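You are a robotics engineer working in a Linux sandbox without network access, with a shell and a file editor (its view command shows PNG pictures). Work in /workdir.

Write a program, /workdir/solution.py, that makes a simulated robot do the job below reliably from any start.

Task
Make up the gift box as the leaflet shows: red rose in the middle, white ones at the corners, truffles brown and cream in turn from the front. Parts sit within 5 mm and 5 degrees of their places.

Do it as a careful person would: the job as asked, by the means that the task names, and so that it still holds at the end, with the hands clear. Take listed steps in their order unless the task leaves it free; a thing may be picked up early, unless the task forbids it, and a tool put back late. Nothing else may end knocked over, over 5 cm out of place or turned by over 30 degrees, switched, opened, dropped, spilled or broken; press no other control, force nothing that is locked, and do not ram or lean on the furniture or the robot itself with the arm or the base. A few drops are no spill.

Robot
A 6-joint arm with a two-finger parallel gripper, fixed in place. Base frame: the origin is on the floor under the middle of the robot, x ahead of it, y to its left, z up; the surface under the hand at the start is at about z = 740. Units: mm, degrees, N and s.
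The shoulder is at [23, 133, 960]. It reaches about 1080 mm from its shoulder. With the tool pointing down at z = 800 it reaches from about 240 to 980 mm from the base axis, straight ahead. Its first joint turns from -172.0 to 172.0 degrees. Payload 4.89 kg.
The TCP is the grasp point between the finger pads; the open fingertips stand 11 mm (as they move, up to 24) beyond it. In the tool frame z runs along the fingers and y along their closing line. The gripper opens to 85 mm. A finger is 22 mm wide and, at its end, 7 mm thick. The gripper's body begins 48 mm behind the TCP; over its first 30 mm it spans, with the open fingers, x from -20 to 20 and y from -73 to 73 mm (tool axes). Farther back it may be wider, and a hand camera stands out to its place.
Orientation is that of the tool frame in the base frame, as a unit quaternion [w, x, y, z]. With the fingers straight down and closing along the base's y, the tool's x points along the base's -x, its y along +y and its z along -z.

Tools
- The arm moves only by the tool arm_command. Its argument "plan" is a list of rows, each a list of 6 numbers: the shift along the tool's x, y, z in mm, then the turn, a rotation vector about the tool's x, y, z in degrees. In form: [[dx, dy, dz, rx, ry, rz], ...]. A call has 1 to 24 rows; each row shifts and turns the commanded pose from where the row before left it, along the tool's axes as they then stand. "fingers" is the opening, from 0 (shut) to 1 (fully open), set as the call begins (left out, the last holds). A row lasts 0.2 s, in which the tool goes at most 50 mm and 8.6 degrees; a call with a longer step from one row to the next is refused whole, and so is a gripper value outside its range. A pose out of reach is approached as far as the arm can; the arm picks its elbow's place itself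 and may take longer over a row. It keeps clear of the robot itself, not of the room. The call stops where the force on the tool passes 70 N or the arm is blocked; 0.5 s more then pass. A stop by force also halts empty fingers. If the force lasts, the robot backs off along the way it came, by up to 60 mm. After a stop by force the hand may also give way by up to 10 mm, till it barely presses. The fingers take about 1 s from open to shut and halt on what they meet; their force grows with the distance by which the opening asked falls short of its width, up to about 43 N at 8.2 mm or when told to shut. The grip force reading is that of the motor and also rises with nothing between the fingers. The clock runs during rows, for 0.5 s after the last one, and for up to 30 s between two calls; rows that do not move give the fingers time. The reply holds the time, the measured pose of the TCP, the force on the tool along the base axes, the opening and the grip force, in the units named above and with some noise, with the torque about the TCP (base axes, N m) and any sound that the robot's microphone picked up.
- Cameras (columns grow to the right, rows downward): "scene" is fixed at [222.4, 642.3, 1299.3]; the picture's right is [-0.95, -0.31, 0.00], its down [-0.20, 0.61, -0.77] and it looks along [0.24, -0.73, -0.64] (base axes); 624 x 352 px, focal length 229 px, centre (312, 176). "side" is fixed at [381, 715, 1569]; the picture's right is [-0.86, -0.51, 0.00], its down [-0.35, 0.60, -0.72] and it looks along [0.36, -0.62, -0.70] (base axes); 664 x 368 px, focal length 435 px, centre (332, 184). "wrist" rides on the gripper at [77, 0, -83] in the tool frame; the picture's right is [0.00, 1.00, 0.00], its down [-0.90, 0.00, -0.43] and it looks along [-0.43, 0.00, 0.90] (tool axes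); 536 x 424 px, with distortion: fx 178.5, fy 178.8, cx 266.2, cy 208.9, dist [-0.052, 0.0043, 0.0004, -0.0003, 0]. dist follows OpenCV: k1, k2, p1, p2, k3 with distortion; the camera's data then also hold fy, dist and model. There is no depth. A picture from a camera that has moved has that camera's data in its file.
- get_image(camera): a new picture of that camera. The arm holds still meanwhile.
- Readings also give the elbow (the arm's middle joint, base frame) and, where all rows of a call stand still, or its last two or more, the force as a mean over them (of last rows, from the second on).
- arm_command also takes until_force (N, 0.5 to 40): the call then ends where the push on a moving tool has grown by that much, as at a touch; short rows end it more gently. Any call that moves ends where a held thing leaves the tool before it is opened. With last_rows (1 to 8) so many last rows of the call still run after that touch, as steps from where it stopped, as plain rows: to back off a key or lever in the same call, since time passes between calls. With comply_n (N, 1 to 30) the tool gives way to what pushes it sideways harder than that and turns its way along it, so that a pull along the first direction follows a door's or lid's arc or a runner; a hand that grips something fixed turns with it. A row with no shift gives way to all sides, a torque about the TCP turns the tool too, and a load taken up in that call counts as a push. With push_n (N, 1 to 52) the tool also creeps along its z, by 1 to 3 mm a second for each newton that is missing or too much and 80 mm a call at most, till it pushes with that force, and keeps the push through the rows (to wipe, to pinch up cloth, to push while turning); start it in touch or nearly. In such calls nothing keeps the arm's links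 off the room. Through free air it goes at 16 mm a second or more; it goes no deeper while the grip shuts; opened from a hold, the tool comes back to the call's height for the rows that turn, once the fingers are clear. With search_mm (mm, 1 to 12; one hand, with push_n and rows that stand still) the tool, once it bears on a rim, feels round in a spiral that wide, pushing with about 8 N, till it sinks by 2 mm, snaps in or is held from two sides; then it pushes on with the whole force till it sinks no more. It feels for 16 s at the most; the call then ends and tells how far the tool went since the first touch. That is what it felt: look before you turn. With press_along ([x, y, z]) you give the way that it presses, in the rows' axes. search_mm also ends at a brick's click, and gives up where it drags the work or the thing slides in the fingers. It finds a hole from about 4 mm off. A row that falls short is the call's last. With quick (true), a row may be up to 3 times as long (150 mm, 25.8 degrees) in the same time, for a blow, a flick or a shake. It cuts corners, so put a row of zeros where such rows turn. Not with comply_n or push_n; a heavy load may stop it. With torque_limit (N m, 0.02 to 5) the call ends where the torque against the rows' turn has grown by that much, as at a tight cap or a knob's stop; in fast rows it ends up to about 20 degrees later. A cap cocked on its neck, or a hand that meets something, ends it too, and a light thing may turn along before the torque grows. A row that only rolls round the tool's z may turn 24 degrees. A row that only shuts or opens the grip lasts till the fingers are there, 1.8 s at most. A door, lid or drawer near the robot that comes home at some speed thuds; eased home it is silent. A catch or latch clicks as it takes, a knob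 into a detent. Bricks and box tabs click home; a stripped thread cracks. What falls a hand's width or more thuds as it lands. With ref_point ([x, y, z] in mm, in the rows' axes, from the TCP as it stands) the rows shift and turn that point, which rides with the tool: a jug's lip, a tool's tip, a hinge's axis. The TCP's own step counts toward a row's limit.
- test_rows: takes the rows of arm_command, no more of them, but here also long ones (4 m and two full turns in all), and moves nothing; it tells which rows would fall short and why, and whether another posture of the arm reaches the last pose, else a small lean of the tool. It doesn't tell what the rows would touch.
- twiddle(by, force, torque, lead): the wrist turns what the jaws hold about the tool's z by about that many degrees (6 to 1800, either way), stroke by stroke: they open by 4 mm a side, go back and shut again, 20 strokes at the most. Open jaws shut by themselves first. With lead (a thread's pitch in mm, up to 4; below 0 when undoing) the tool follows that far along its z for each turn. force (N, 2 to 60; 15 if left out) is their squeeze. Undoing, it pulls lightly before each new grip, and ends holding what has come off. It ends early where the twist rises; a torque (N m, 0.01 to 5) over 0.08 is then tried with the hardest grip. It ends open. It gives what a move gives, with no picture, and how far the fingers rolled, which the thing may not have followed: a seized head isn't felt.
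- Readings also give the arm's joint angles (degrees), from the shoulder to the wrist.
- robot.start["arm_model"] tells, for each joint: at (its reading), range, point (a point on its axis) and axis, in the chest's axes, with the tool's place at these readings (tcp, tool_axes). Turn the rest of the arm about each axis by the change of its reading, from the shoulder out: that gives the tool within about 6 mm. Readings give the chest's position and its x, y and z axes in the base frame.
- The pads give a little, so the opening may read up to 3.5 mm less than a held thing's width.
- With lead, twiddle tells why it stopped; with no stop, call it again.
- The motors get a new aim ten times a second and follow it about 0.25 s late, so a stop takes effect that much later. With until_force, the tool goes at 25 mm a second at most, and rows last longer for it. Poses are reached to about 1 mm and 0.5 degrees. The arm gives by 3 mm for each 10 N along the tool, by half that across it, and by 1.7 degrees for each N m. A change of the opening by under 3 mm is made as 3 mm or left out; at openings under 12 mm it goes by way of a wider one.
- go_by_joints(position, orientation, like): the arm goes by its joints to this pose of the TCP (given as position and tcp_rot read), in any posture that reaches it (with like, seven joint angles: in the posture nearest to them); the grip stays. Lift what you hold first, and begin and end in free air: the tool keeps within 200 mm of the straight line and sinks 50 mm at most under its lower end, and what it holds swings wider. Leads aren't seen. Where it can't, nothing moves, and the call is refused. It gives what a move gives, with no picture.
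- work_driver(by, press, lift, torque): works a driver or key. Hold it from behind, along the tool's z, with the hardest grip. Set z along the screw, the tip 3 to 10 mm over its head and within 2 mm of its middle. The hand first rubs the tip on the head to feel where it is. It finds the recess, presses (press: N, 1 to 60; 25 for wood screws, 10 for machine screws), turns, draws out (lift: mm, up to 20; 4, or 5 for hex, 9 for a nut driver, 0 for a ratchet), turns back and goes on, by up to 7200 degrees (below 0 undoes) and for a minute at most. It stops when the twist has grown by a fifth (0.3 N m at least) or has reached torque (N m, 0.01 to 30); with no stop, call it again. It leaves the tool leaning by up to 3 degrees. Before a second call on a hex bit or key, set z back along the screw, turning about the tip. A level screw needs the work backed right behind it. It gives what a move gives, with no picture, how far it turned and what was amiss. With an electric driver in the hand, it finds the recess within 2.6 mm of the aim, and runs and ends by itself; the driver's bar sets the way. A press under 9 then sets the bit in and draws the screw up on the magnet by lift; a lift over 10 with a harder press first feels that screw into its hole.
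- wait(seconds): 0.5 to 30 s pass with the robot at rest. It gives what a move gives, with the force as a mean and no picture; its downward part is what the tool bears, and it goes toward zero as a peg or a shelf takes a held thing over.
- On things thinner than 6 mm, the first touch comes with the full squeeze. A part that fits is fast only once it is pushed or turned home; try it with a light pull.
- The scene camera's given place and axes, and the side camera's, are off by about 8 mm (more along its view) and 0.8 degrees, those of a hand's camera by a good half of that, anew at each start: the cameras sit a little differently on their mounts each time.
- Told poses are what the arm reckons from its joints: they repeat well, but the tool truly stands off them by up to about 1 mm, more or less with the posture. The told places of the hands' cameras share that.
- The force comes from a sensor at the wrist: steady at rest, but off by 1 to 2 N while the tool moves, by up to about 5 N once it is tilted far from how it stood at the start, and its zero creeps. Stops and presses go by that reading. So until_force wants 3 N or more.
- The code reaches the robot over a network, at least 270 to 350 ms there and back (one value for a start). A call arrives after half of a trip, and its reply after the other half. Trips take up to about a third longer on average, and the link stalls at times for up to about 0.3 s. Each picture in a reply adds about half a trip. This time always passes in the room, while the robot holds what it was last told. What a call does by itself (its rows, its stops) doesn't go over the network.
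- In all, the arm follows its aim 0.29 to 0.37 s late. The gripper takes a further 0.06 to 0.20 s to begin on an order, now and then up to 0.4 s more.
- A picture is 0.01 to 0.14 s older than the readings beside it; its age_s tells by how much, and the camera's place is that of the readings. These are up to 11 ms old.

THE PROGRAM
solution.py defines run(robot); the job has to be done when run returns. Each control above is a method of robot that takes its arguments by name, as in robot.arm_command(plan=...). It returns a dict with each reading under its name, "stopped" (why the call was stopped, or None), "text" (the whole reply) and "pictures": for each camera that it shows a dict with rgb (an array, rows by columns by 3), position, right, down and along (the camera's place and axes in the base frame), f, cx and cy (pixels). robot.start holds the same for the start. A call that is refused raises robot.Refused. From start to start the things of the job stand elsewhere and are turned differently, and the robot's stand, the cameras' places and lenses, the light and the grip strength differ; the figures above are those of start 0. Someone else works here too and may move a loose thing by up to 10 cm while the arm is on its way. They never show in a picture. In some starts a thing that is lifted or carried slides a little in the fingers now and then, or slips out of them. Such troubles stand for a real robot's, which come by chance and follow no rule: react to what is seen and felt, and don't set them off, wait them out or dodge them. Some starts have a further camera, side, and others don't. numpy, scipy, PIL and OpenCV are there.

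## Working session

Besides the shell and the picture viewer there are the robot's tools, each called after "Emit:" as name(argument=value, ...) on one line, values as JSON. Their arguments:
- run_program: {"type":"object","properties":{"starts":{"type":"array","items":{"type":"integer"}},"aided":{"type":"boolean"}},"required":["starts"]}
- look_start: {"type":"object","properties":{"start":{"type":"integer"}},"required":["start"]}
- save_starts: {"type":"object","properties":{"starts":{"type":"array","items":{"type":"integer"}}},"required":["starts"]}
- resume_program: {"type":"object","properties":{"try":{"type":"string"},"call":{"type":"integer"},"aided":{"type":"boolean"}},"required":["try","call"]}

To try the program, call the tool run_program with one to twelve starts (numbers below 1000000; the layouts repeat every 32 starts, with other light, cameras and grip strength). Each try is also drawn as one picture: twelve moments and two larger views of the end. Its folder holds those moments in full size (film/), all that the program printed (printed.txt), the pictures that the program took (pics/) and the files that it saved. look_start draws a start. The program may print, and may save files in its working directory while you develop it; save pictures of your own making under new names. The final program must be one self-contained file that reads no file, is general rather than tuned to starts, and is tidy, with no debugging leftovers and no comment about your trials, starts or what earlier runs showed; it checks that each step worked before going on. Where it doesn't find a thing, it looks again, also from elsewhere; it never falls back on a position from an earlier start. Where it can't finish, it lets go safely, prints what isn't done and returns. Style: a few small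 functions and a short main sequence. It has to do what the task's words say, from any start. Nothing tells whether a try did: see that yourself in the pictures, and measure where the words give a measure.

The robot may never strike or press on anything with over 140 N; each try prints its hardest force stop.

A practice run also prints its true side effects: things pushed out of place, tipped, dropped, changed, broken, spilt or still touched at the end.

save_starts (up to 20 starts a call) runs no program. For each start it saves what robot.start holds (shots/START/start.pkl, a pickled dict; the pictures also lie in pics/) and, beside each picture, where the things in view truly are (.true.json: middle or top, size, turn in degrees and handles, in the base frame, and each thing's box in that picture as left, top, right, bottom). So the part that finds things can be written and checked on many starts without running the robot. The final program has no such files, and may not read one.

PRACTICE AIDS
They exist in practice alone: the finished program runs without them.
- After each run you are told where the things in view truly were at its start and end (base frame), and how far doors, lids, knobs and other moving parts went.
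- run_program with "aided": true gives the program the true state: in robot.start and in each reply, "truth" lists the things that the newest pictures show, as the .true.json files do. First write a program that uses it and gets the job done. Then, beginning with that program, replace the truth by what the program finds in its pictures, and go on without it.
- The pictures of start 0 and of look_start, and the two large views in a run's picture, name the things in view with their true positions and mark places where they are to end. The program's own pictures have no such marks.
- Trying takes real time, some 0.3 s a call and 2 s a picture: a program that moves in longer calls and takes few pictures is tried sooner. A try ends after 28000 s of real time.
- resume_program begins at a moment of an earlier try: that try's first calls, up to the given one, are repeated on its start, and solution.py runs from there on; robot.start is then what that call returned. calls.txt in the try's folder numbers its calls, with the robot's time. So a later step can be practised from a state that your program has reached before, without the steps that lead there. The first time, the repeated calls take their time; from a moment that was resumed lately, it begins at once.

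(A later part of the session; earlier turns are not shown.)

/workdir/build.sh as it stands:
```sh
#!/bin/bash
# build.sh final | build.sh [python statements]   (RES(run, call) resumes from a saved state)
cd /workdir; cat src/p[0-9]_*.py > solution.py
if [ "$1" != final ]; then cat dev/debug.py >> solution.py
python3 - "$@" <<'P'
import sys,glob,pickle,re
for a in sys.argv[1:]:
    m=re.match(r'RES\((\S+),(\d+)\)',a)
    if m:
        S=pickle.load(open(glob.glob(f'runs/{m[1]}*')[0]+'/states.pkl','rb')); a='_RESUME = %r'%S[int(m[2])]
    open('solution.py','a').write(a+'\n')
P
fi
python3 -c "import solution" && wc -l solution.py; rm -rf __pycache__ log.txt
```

```bash
cd /workdir && cat src/p5_parts.py src/p7_job.py
```

```text
# ---------------------------------------------------------------- the parts and the leaflet's steps
# The box's x runs to the right and its y to the back, as seen from its label.

WELLS = (-65.6, -26.8, 12.1, 50.9)      # along the insert, from the front
SLOT = 80.4                             # the card's place along the insert
ROWS = (-56, 0, 56)                     # the roses' grid
FLOOR = 8                               # the box's

BOX = Shape(rectangle(268, 194, 60, wall=60) + rectangle(252, 178, 60, way=-1)[::2], 60, (0, 0, 1), 'white')
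PLATE = Shape(rectangle(230, 60, 4), 4, (0, 0, 1), 'white')
BOARD = Shape(rectangle(6, 175, 50), 50, (0, 1, 0), 'wood', inset=3, grain=2)
TRAY = Shape(rectangle(168, 174, 36, wall=36, corner=9), 36, (-1, 0, .8), 'black', twins=(flat(yaw=90),))
RIM = Shape(rectangle(168, 174, 36, corner=9, sides=(-X, Y, -Y)), 36, (-.33, -.33, -.33), 'black')
HOLES = [probe for x in ROWS for probe in circle(9, 43, -1, (x, 0), 8)]
FOAM = Shape(rectangle(159, 54, 44, wall=44) + HOLES, 44, (-.8, 1, -.2), 'green')
HOLE = Shape(circle(9, 45, -1, count=16), 45, FOAM.channel, 'green', spots=circle(17, 45))    # from a rose's place
CUPS = [probe for y in WELLS for probe in circle(29, 38, -1, (0, y))]
GOLD = Shape(edge([28.5, -8, 38], X, 152, 38) + edge([-28.5, -8, 38], -X, 152, 38)
             + edge([0, -87, 38], -Y, 50, 38) + edge([0, 87, 50], Y, 50, 50)
             + edge([0, SLOT - 1.6, 50], Y, 50) + edge([0, SLOT + 1.6, 50], -Y, 50) + CUPS,
             38, (0, 1, -1), 'gold', period=360, inset=2.5, twins=(flat(y=WELLS[0] + WELLS[3], yaw=180),))
PAPER = Strip(rectangle(2, 55, 60), 60, None, 'pale', period=360, grain=.7)
HOLDER = [[x, y, 13.5] for x in range(-13, 48, 10) for y in range(-50, 51, 10)]     # its top, from the card in it
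STAND = np.array(circle(60, 25))[:, :3]                                             # its top, round a rose in it


@dataclass(eq=False)
class Part:
    name: str
    shape: Shape
    foot: float             # its height over the table while it waits
    grips: list             # (x, y, yaw) of the hand on it
    depth: float            # of the fingertips below its top
    width: float            # between the fingers
    opening: float          # to take it
    closing: float          # the opening to ask for, which sets the squeeze
    release: float          # how far the fingers open to let go
    sink: float             # how far the hand takes it down into the box or the part that takes it
    short: float            # how far short of that it may be felt to stop
    drop: float = 0         # how far it then slides by itself, where there's no room for the fingers
    lift: float = 100       # its height over the table while it's carried
    play: float = 5         # how far its top may be seen off its place
    boxed: Shape = None     # how it looks in the box, if different
    beside: tuple = ()      # a shape next to which it waits, and the places there
    block: Block = None     # its bulk, to find and lift it after a fall

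    def __post_init__(self):
        self.boxed = self.boxed or self.shape

    def grasp(self, grip):
        """The hand's pose on the part."""
        return hand([*grip[:2], self.shape.top - self.depth + fingertip(self.width)], grip[2])

    def closing_for(self, strength):
        """A rose is easily crushed, so strong fingers close less far on it."""
        return self.closing + isinstance(self.shape, Head) * (strength - 23) / 10

    def holds(self):
        """All ways to hold its block, the usual ones among them."""
        usual = (inv(self.block.middle) @ self.grasp(grip) for grip in self.grips)
        return [*self.block.holds(), *(Hold(pose, pose, self.width, self.opening, -8) for pose in usual)]


def truffle(name, channel, colour, dome, x):
    ring = Shape(circle(14.6, 30) + circle(9.6, 30, -1), 30, channel, colour, 1, spots=circle(4, 30), grain=1)
    return Part(name, ring, 3.5, [(0, 0, 90)], 16.5, 25.6, 38, 21, 6, sink=13, short=7, drop=3.5, lift=120,
                beside=(PLATE, flat(x), flat(-x)), block=Ball(dome))


def rose(colour, yaw, closing):
    head = Head(circle(50, 92, wall=25), 92, None, colour, spots=circle(10, 92) + circle(22, 92), grain=1.5)
    return Part(colour + ' rose', head, 5, [(0, 0, yaw)], 28, 34, 52, closing, 8, sink=45, short=15, lift=130)


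DIVIDER = Part('divider', BOARD, 6, [(0, 0, 90)], 25, 6, 20, 0, 8, sink=52, short=20,
               boxed=replace(BOARD, channel=(1, 0, -1)), block=Block((175, 6, 50), 90))
LINER = Part('liner', TRAY, 0, [(82.6, 0, 90), (-82.6, 0, 90), (0, -85.6, 0), (0, 85.6, 0)], 17, 2.8, 20, 0, 11,
             sink=20, short=4, drop=32, play=8, boxed=RIM, block=Block((168, 174, 36), hollow=True))
BAR = Part('foam bar', FOAM, 0, [(0, 0, 0)], 17, 47.6, 62, 44, 10, sink=25, short=4, drop=23,
           boxed=replace(FOAM, edges=rectangle(159, 54, 44, sides=(X, -X)) + HOLES),
           block=Block((159, 54, 44), 0, HOLES))
INSERT = Part('insert', GOLD, 0, [(0, -7.35, 180), (0, -7.35, 0)], 14, 16.4, 30, 0, 11, sink=52, short=20,
              block=Block((174, 57, 38), 90, CUPS, topsy=False))
CARD = Part('card', PAPER, 6.5, [(0, 0, 90), (0, 0, -90)], 20, 1.6, 20, 0, 12, sink=12, short=10, lift=120, play=2.5,
            boxed=Shape(edge([.8, 0, 60], X, 50), 60, (0, 0, 1), 'pale', inset=3),
            beside=(BOARD, flat(-33)))
BROWN = truffle('brown truffle', (1, 0, -.8), 'brown', 'brown', 29)
CREAM = truffle('cream truffle', (0, -.5, -.5), 'pale', 'cream', 87)
RED, WHITE, PINK = rose('red', 2, 28.2), rose('white', 7, 28.6), rose('pink', -3, 27.1)


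@dataclass(eq=False)
class Step:
    part: Part
    place: np.ndarray       # on its base
    base: 'Step' = None     # the step whose part takes it; the box if None
    way: tuple = ()         # poses on its base through which it goes in, if not straight down


def tuck(row):
    """A bar's way into the loose liner: the left end dips in and draws the liner up to it, then the right follows."""
    marks = (4, .95, 62, 8), (4, .95, 40, 8), (-4.2, .95, 40, 8), (-4.2, .95, 27, 0), (1.5, 1, 27, 0)
    return [nudge([x, share * row, z, 0, -tilt, 0]) for x, share, z, tilt in marks]


def leaflet():
    liner, insert = Step(LINER, flat(-38.3, 0, FLOOR)), Step(INSERT, flat(95, 0, FLOOR))
    bars = {row: Step(BAR, flat(0, row, 4), liner, tuck(row)) for row in sorted(ROWS, key=abs, reverse=True)}
    truffles = [Step(part, flat(0, y, 22), insert) for part, y in zip((BROWN, CREAM, BROWN, CREAM), WELLS)]
    card = Step(CARD, flat(-1.2, SLOT, 38, 90), insert)
    roses = [Step(part, flat(x, 0, -1, 45), bars[row]) for off_middle, part in ((0, RED), (2, WHITE), (1, PINK))
             for row in ROWS[::-1] for x in ROWS if np.count_nonzero([x, row]) == off_middle]
    return [Step(DIVIDER, flat(56, 0, FLOOR)), liner, *bars.values(), insert, *truffles, card, *roses]


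# ---------------------------------------------------------------- the job

class Job:
    def __init__(self, robot):
        self.arm = Arm(robot)
        self.bench = Bench(self.arm)
        self.todo = leaflet()
        self.origin = None      # the hand's pose as it took the held part
        self.misses = []        # where the hand failed to get hold of a part

    @property
    def parts(self):
        return [step.part for step in self.todo]

    def setback(self, pose):
        """The cost of trying again where the hand has failed."""
        return 8 * sum(norm(at(pose) - place) < 20 for place in self.misses)

    def plan_grip(self, step, sighting):
        """The hand's best pose on a part: clear of other things, upright and with little left to turn."""
        part, obstacles, plans = step.part, self.bench.obstacles(but=sighting.pose), []
        for turn in (0, 180) if part.shape.period < 360 else (0,):
            pose = sighting.pose @ flat(yaw=turn)
            for rank, grip in enumerate(part.grips):
                upright = pose @ part.grasp(grip)
                goal = shifted(leaned(shifted(upright, UP * 45)), -UP * 45)
                lean = norm(coordinates(goal)[4:])
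                twists = np.array([twist(goal), twist(self.bench.place(step) @ part.grasp(grip))])
                if reachable(goal) and lean <= (15 if isinstance(part.shape, Head) else 2) and max(abs(twists)) < 165:
                    room = min(clearance(goal, part.opening, obstacles), 12)
                    cost = rank + lean - room + np.ptp(twists) / 60 + self.setback(goal)
                    plans.append((cost, len(plans), goal, pose))
        return min(plans)[2:] if plans else (None, None)

    def hemmed_in(self, sighting, goal):
        """Whether the fingers lack room beside a foam bar. The more often they have failed, the more they need."""
        room = min(clearance(goal, BAR.opening, self.bench.obstacles(but=sighting.pose)), 12)
        return sighting.shape is FOAM and room < self.setback(goal) / 2 - 2

    def pull(self, part, pose, distance=70, spread=30):
        """Draws a part nearer, or aside where there's more room, with the fingertips of the leaning hand."""
        arm, top = self.arm, carry(pose, UP * part.shape.top)
        away = hard_way(hand(top + UP * 65, 0))
        outline, others = carry(pose, part.shape.points) - top, self.bench.obstacles(but=pose) - top
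        ways = (-distance * unit(away + turn) for turn in sorted(np.linspace(-spread, spread, 9), key=abs))
        way = max(ways, key=lambda way: min(cdist((outline + way)[:, :2], others[:, :2]).min(), 22))
        far_edge = (outline @ unit(away))[abs(outline @ unit(away + 90)) < 8].max()

        def tips(reach, lean, height):
            axes = hand(top, heading(top) + 150, -lean * unit(away + 90))[:3, :3]
            return frame(top + reach * unit(away) + UP * height - fingertip(0) * axes[:, 2], axes)

        for reach in [far_edge + 14] * int(far_edge < distance - 25) + [20, 10, 0, -10, -20]:
            for lean in range(30, 56, 4):
                if reachable(tips(reach, lean, 26)) and reachable(tips(reach, lean, -12)):
                    arm.grip(0)
                    arm.travel(tips(reach - 40, lean, 80))
                    arm.go(tips(reach, lean, 26))
                    height = arm.lower(tips(reach, lean, -12), step=2, force=3) - 13.5
                    arm.go(tips(reach, lean, height), shifted(tips(reach, lean, height), way), step=10)
                    return arm.go(shifted(tips(reach - 30, lean, 80), way))
        raise Trouble(f'the {part.name} lies out of reach')

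    def make_room(self, step):
        """Where two bars leave the third too little room, the fingers open between them and push them apart."""
        arm, bench = self.arm, self.bench
        bars = [other for other in bench.built if other.part is step.part is BAR]
        for _ in range(3 * (len(bars) == 2)):
            view = arm.look_at(carry(bench.place(step), UP * FOAM.top), 200)
            seen = bench.see_box(view) and all([bench.see_built(view, bar, LYING) for bar in bars])
            if not seen or np.ptp([bench.built[bar][1, 3] for bar in bars]) > np.ptp(ROWS) - 1.5:
                return
            goal = bench.place(step) @ hand(UP * 40, 0)
            arm.grip(14)
            arm.travel(shifted(goal, UP * 50))
            if arm.enter(goal, 28) < 4:
                arm.grip(31.5)
                arm.grip(18)
            arm.rise(50)

    def take(self, step):
        arm, bench, part = self.arm, self.bench, step.part
        for _ in range(7):
            sighting = bench.locate(part, self.parts)
            goal, pose = self.plan_grip(step, sighting)
            if goal is None and part.block:
                self.pull(part, sighting.pose)
            elif goal is not None and self.hemmed_in(sighting, goal):
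                self.pull(part, sighting.pose, 35, 110)
            else:
                break
        sighting.failures += 1
        if goal is None:
            raise Trouble(f'the {part.name} stays out of reach')
        on_part = inv(pose) @ goal
        arm.grip(part.opening)
        arm.travel(shifted(goal, UP * 45))
        pose, support = sighting.shape.fit(arm.look(), pose)
        if support < .55:
            raise Trouble(f'the {part.name} is no longer there')
        if arm.enter(pose @ on_part, part.depth) > 4 or not arm.seize(part.closing_for(arm.strength), part.width):
            self.misses.append(at(goal))
            arm.release(part.opening - arm.gap)
            raise Trouble(f'the grip missed the {part.name}')
        bench.loose.remove(sighting)
        bench.note_beside(sighting, self.parts)
        arm.load, self.origin = inv(on_part), pose @ on_part
        arm.rise(part.lift - part.foot if part.block else 45, step=15)

    def hover(self, step):
        """Brings the held part over its place and looks at that. Tells whether it's still under the part."""
        arm, bench, part = self.arm, self.bench, step.part
        place = bench.place(step)
        for lift in (part.lift, part.lift + 110):
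            goal = shifted(place, UP * (TABLE + lift - place[2, 3])) @ inv(arm.load)
            arm.travel(leaned(goal), cruise=goal[2, 3])
            view = arm.look()
            view.cover(part.shape.corners(view.tool @ arm.load))
            if bench.see_box(view):
                if step.base and step.base.part is not LINER:
                    bench.see_built(view, step.base)
                return apart(at(place), at(bench.place(step))) < 15
        raise Trouble('the box is not where it was')

    def aim(self, place):
        """Stands a held rose over its hole, and looks till its stem stays there, as it may swing. Gives its place."""
        arm = self.arm
        for _ in range(5):
            view = arm.look()
            tip, (hole, support) = stem_end(view, flat(z=arm.load[2, 3])), HOLE.fit(view, place)
            place = hole if support > .55 else place
            if tip is not None:
                tip *= norm(at(arm.load)) / norm(tip)
                arm.load = frame(tip, Rotation.align_vectors(-tip, arm.load[:3, 2])[0].as_matrix() @ arm.load[:3, :3])
            goal = shifted(place, UP * (HOLE.top + 28)) @ inv(arm.load)
            if tip is not None and norm(at(arm.pose @ arm.load) - at(goal @ arm.load)) < 3:
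                break
            arm.go(goal, step=20)
        return place

    def plant(self, place, shift):
        """Sets a held rose's stem in its hole, gently at first. Gives the height that is left."""
        arm, depth = self.arm, HOLE.top + 2
        goal = self.aim(place) @ flat(*shift, -2) @ inv(arm.load)
        arm.go(shifted(goal, UP * (depth + 11)), step=10)
        arm.settle(shifted(goal, UP * (depth + 11)))
        if arm.lower(shifted(goal, UP * (depth - 6)), step=1, force=3) < 1.5:
            arm.lower(goal, step=2.5)
        left = arm.pose[2, 3] - goal[2, 3]
        if left > depth - 10:       # the stem stands on the foam, which shows how far it has slid in the fingers
            arm.load = arm.load @ flat(z=depth - left)
        return left

    def put(self, step):
        arm, part = self.arm, step.part
        for shift in ((0, 0), (.5, .5), (-.5, -.5), (1, -1), (-1, 1)):
            if not (self.hover(step) or self.hover(step)):
                raise Trouble('the box keeps moving')
            place = self.bench.place(step)
            goal = place @ flat(*shift, part.drop or -2) @ inv(arm.load)
            if step.way:
                way = [place @ inv(step.place) @ pose @ inv(arm.load) for pose in step.way]
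                arm.go(way[0], step=10)
                arm.settle(way[0])
                if not arm.move(*way[1:], goal, step=2.5, until_force=8):
                    arm.rise(45, step=10)
                    break
                return arm.release(part.release)
            if isinstance(part.shape, Head):
                left = self.plant(place, shift)
            else:
                arm.go(shifted(goal, UP * min(arm.pose[2, 3] - goal[2, 3], part.sink + 70)), step=20)
                left = arm.enter(goal, part.sink + 2)
            if left < part.short:
                return arm.release(part.release)
            arm.rise(20, step=10)
        raise Trouble(f'the {part.name} does not go in')

    def straighten(self, step):
        """Stands up the card, which has play in its slot: takes hold of it, lifts it a little and sets it down."""
        arm, part = self.arm, step.part
        goal = self.bench.place(step) @ part.grasp(part.grips[0])
        arm.grip(part.opening)
        arm.travel(shifted(goal, UP * 45))
        if arm.enter(goal, part.depth) < 4 and arm.seize(part.closing, part.width):
            arm.rise(2.5, step=1)
            arm.lower(shifted(goal, -2 * UP), step=1, force=3)
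        arm.release(part.release)

    def put_back(self, part):
        self.arm.travel(shifted(self.origin, UP * 60))
        self.arm.enter(self.origin, 45)
        self.arm.release(part.release)

    def stands_ready(self, step, middle):
        """Whether a fallen part stands so that it can be taken as usual. If so, it counts as loose again."""
        bench, part, pose = self.bench, step.part, middle @ inv(step.part.block.middle)
        shape, foot = (part.shape, part.foot * (part is DIVIDER)) if bench.on_table(pose) else (part.boxed, FLOOR)
        level = abs(middle[2, 0]) < .07 and middle[2, 2] > .96 and abs(pose[2, 3] - TABLE - foot) < 7
        if not level or not (bench.on_table(pose) or part is DIVIDER and apart(at(pose), at(bench.box)) < 25):
            return False
        sighting = Sighting(shape, flat(*at(middle)[:2], TABLE + foot, yaw_of(pose)), 1, failures=-2)
        bench.loose.append(sighting)
        if bench.confirm(sighting):
            goal = self.plan_grip(step, sighting)[0]
            if goal is None or clearance(goal, part.opening, bench.obstacles(but=sighting.pose)) > 3:
                return True
            bench.loose.remove(sighting)
        return False

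    def lift(self, part, middle):
        """Picks a fallen part up however it lies, by a hold that hasn't failed before."""
        arm, steps = self.arm, np.arange(-160, 161, 8)
        if part is DIVIDER and abs(middle[2, 2]) < .2:      # a board that seems nearly flat is pinched as if it were
            middle = middle @ frame(axes=rot(X * np.degrees(np.arctan(middle[2, 2] / middle[2, 1]))))
        ground = flat(*at(middle)[:2], TABLE - 10 + FLOOR * (not self.bench.on_table(middle)))
        obstacles = np.vstack([self.bench.obstacles(), carry(ground, list(product(steps, steps, [0])))])

        def cost(hold):
            pose = middle @ hold.start
            cramped = clearance(pose, hold.opening, obstacles) < part.block.room
            return hold.cost + effort(pose, hold.opening, obstacles) + self.setback(pose) + 1000 * cramped

        hold = min(part.holds(), key=cost)
        if cost(hold) == np.inf:
            return self.pull(part, middle @ inv(part.block.middle))
        if cost(hold) > 500:
            raise Missing(f'no hold on the fallen {part.name} leaves the hand room')
        goal = middle @ hold.start
        arm.grip(hold.opening)
        arm.travel(goal @ flat(z=-45))
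        if part is INSERT:      # its wells leave the fingers little play
            pose, support = part.shape.fit(arm.look(), middle @ inv(part.block.middle), LOOSE)
            goal = pose @ part.block.middle @ hold.start if support > .6 else goal
            arm.go(goal @ flat(z=-30), step=10)
        if not arm.move(goal, step=3, until_force=4):
            arm.go(arm.pose @ flat(z=min(fingertip(hold.opening) - fingertip(hold.width) + 1.5, -1)))
        left = (inv(arm.pose) @ goal)[2, 3]
        if left > 14 or not arm.seize(max(hold.width - part.block.squeeze, 0), hold.width):
            self.misses.append(at(goal))
            arm.release(hold.opening - arm.gap)
            raise Astray(f'the grip missed the fallen {part.name}', at(middle))
        arm.load = flat(z=left) @ inv(part.block.middle @ hold.end)
        arm.rise(60, step=10)

    def set_down(self, part):
        """Sets a held part down upright, or so that it comes a step nearer to that. Gives the spot.

        A part held from its side is tipped over. A board held by its edges is laid across a corner of the
        box, where the fingers get at its faces.
        """
        arm, bench, block = self.arm, self.bench, part.block
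        on_block = inv(arm.load @ block.middle)
        roll = round(np.degrees(np.arctan2(on_block[1, 2], -on_block[2, 2])))
        if part is not DIVIDER:
            roll -= np.clip(roll, -55, 55)
            places = [bench.last[TRAY] @ flat(yaw=yaw) for yaw in (0, 90, 180, 270)]
        else:
            place = flat(-94, 57, BOX.top, 45) if roll % 180 else flat(z=FLOOR)
            places = [bench.box @ place @ flat(yaw=yaw) for yaw in (0, 180)]
        turned, obstacles = frame(axes=rot(-X * roll)), bench.obstacles()
        turned[2, 3] = -carry(turned, block.corners)[:, 2].min()
        goal = min((place @ turned @ on_block for place in places), key=lambda p: effort(p, arm.gap + 10, obstacles))
        arm.travel(leaned(shifted(goal, UP * 65)))
        arm.lower(shifted(goal, -UP * 15), step=3, force=3)
        spot = at(arm.pose @ inv(on_block))
        arm.release(10)
        return spot

    def inspect(self, step):
        """Checks from above that a part sits in its place. The card's top only stands out from the front."""
        bench, part = self.bench, step.part
        for height in (200, 250):
            view = self.arm.look_at(carry(bench.place(step), [-135 * (part is CARD), 0, part.shape.top]), height)
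            if bench.see_box(view) and part is CARD:
                bench.see_built(view, step.base, LYING)
            pose, support = part.boxed.fit(view, bench.place(step), LOOSE, (6, 4, 2.5, 1.5), least=.2)
            if support > .55 and bench.accept(step, pose):
                if part is not LINER:
                    bench.see_built(view, step, LYING)
                return True
        return False

    def retrieve(self, step, middle):
        """Gives None if a part that has gone astray stands ready to be taken, else lifts it and gives its spot."""
        if self.stands_ready(step, middle):
            return None
        self.lift(step.part, middle)
        return at(middle)

    def install(self, step):
        """Puts one part in its place, and gets it back where it goes astray. Tells whether it's seen to sit there."""
        arm, part, spot, placed, searches = self.arm, step.part, None, False, 0
        for attempt in range(24 if part.block else 12):
            try:
                if arm.load is not None and part.block:
                    spot = self.set_down(part)
                elif spot is None:
                    if arm.load is None:
                        self.make_room(step)
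                        self.take(step)
                    self.put(step)
                    spot, placed = at(self.bench.place(step)), True
                elif apart(spot, at(self.bench.place(step))) < 25 and self.inspect(step):
                    return True
                elif part.block:
                    middle = self.bench.hunt(part, spot)
                    if part.block.topsy and self.bench.accept(step, middle @ inv(part.block.middle)):
                        return True
                    spot = self.retrieve(step, middle)
                elif placed and part is CARD and attempt < 10:
                    self.straighten(step)
                elif placed:
                    return False
                else:
                    spot = None
            except Trouble as trouble:
                print(f'{part.name}: {trouble}')
                spot, searches = getattr(trouble, 'spot', spot), searches + isinstance(trouble, Missing)
                if searches == 3:
                    break
        raise Trouble(f'the {part.name} could not be put in its place')

    def let_go(self):
        """Puts down whatever the hand still holds, and takes the hand clear."""
        try:
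            if self.arm.load is not None:
                part = self.todo[0].part
                self.set_down(part) if part.block else self.put_back(part)
            self.arm.rise(100)
        except Trouble as trouble:
            print(f'While letting go, {trouble}.')


def run(robot):
    job, unsure = Job(robot), []
    try:
        job.bench.calibrate()
        job.bench.survey(job.parts)
        while job.todo:
            if not job.install(job.todo[0]):
                unsure.append(job.todo[0].part.name)
            job.todo.pop(0)
    except (Trouble, robot.Refused) as trouble:
        print(f'Stopped, because {trouble}. Not done:', ', '.join(part.name for part in job.parts))
    job.let_go()
    if unsure:
        print('Put in, but not seen to sit right:', ', '.join(unsure))
    elif not job.todo:
        print('The gift box is made up.')
```

```bash
cd /workdir && grep -n '#' src/*.py | grep -v -- '-----' | cut -c1-190; grep -n -i -E 'truth|debug|open\(|pickle|start [0-9]|trial|print\(' src/*.py
```

```text
src/p2_vision.py:3:# Ranges of mean log brightness, log(red / green) and log(green / blue), with the box's paint balanced to PAINT.
src/p2_vision.py:6:    'light': ((4.5, -.30, -.25), (9, .25, .32)),        # white, before the balance is known
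src/p2_vision.py:19:# How far a fit may readily shift and turn a thing, along and about its own axes.
src/p2_vision.py:142:    period: int = 180       # the turn after which it looks the same
src/p2_vision.py:143:    inset: float = 4        # how far inside the edges its colour is checked, unless `spots` are given
src/p2_vision.py:145:    grain: float = 3        # mm to a cell of the search
src/p2_vision.py:146:    twins: tuple = ()       # poses that look almost the same
src/p3_fallen.py:39:    start: np.ndarray       # the hand's pose on it as the fingers begin to close
src/p3_fallen.py:40:    end: np.ndarray         # and once they have turned it flush with their pads
src/p3_fallen.py:48:    squeeze = 10            # how far the fingers are told to close past its width
src/p3_fallen.py:49:    stray = 60              # how far aside to look for it where it's not at the spot
src/p3_fallen.py:50:    room = -np.inf          # the least clearance with which the hand goes for it
src/p3_fallen.py:54:        self.topsy = topsy                              # whether either face may be taken for its top
src/p3_fallen.py:55:        self.middle = flat(z=size[2] / 2, yaw=yaw)      # on the part
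src/p3_fallen.py:63:        self.probes = np.array(probes).transpose(1, 0, 2)   # points on edges, the two faces there, the way out
src/p3_fallen.py:127:        dark = seen & coloured(rgb, 'brown') & (tones(rgb) @ [0, 1, -.6] > .07)     # redder than the table's shadows
src/p4_arm.py:3:AXIS = np.array([60., 0, 960])      # the first joint, at the shoulder's height
src/p4_arm.py:4:MAST = 107                          # how far that joint turns before the arm meets its mast
src/p4_arm.py:5:CAMERA = np.array([77., 0, -82])    # in the tool frame
src/p4_arm.py:6:GRIPPER = [[12, y, 26] for y in (-16, 16)] + [[22, y, -45] for y in (-75, 75)]    # its outline when shut
src/p4_arm.py:7:CRUISE = TABLE + 225                # the TCP's height at which a load clears everything
src/p4_arm.py:94:        self.offsets = []       # of the TCP's place, as the camera's data give it, from its readings
src/p4_arm.py:95:        self.load = None        # the held part's pose in the hand
src/p4_arm.py:96:        self.strength = 0       # the hardest squeeze so far
src/p4_arm.py:104:        if self.load is not None and not self.holding:      # the part may only have shifted to a narrower place
src/p4_arm.py:125:            if stopped:     # a part that only shifts in the fingers stops the call too
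src/p5_parts.py:2:# The box's x runs to the right and its y to the back, as seen from its label.
src/p5_parts.py:4:WELLS = (-65.6, -26.8, 12.1, 50.9)      # along the insert, from the front
src/p5_parts.py:5:SLOT = 80.4                             # the card's place along the insert
src/p5_parts.py:6:ROWS = (-56, 0, 56)                     # the roses' grid
src/p5_parts.py:7:FLOOR = 8                               # the box's
src/p5_parts.py:16:HOLE = Shape(circle(9, 45, -1, count=16), 45, FOAM.channel, 'green', spots=circle(17, 45))    # from a rose's place
src/p5_parts.py:23:HOLDER = [[x, y, 13.5] for x in range(-13, 48, 10) for y in range(-50, 51, 10)]     # its top, from the card in it
src/p5_parts.py:24:STAND = np.array(circle(60, 25))[:, :3]                                             # its top, round a rose in it
src/p5_parts.py:31:    foot: float             # its height over the table while it waits
src/p5_parts.py:32:    grips: list             # (x, y, yaw) of the hand on it
src/p5_parts.py:33:    depth: float            # of the fingertips below its top
src/p5_parts.py:34:    width: float            # between the fingers
src/p5_parts.py:35:    opening: float          # to take it
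src/p5_parts.py:36:    closing: float          # the opening to ask for, which sets the squeeze
src/p5_parts.py:37:    release: float          # how far the fingers open to let go
src/p5_parts.py:38:    sink: float             # how far the hand takes it down into the box or the part that takes it
src/p5_parts.py:39:    short: float            # how far short of that it may be felt to stop
src/p5_parts.py:40:    drop: float = 0         # how far it then slides by itself, where there's no room for the fingers
src/p5_parts.py:41:    lift: float = 100       # its height over the table while it's carried
src/p5_parts.py:42:    play: float = 5         # how far its top may be seen off its place
src/p5_parts.py:43:    boxed: Shape = None     # how it looks in the box, if different
src/p5_parts.py:44:    beside: tuple = ()      # a shape next to which it waits, and the places there
src/p5_parts.py:45:    block: Block = None     # its bulk, to find and lift it after a fall
src/p5_parts.py:95:    place: np.ndarray       # on its base
src/p5_parts.py:96:    base: 'Step' = None     # the step whose part takes it; the box if None
src/p5_parts.py:97:    way: tuple = ()         # poses on its base through which it goes in, if not straight down
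src/p6_bench.py:8:    failures: int = 0       # of the hand to take the thing
src/p6_bench.py:16:        self.last = {}          # for each shape, where one was last looked for
src/p6_bench.py:17:        self.roses = []         # where roses have been seen; they stand together
src/p7_job.py:8:        self.origin = None      # the hand's pose as it took the held part
src/p7_job.py:9:        self.misses = []        # where the hand failed to get hold of a part
src/p7_job.py:150:        if left > depth - 10:       # the stem stands on the foam, which shows how far it has slid in the fingers
src/p7_job.py:214:        if part is DIVIDER and abs(middle[2, 2]) < .2:      # a board that seems nearly flat is pinched as if it were
src/p7_job.py:232:        if part is INSERT:      # its wells leave the fingers little play
src/p7_job.py:318:                print(f'{part.name}: {trouble}')
src/p7_job.py:332:            print(f'While letting go, {trouble}.')
src/p7_job.py:345:        print(f'Stopped, because {trouble}. Not done:', ', '.join(part.name for part in job.parts))
src/p7_job.py:348:        print('Put in, but not seen to sit right:', ', '.join(unsure))
src/p7_job.py:350:        print('The gift box is made up.')
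```

```bash
cd /workdir && ./build.sh final && head -30 solution.py && python3 -m pyflakes solution.py 2>&1 | head; cp solution.py tmp/final_v10.py; cat tmp/lg.sh; ls runs/076_start336; ls runs/076_start336/pics | tail -3
```

```text
1428 solution.py
"""Makes up the gift box in the leaflet's order: divider, liner, foam bars, insert, truffles, card and roses.

The wrist camera is first calibrated on the box. Each part is then found again just before it's taken, lowered into
its place until it's felt to arrive, and checked from above. A part that slips from the fingers is looked for and
picked up again.
"""
from dataclasses import dataclass, replace
from itertools import combinations, product

import cv2
import numpy as np
from scipy import ndimage
from scipy.spatial.distance import cdist
from scipy.spatial.transform import Rotation

# ---------------------------------------------------------------- geometry (mm, degrees)

X, Y, UP = np.eye(3)
TABLE = 740
inv = np.linalg.inv
norm = np.linalg.norm


def rot(vector):
    return Rotation.from_rotvec(vector, degrees=True).as_matrix()


def rotvec(matrix):
    return Rotation.from_matrix(matrix).as_rotvec(degrees=True)

python3.13: No module named pyflakes
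grep -v "fit \|search\|see_built\|plan_grip\|enter\|PUT\|INSPECT\|LIFT" ${1:-$(ls -d runs/[0-9]* | tail -1)}/log.txt | cut -c1-170 | sed 's/stopped in row//; s/the force on the tool changed by as much//; s/ truffle//' | grep -v "grip.*f0\.[0-9] \|grip 0.0" | head -${2:-70}
calls.txt
film
film.png
log.txt
pics
pics.pkl
printed.txt
solution.py
states.pkl
599_wrist.png
607_wrist.json
607_wrist.png
```

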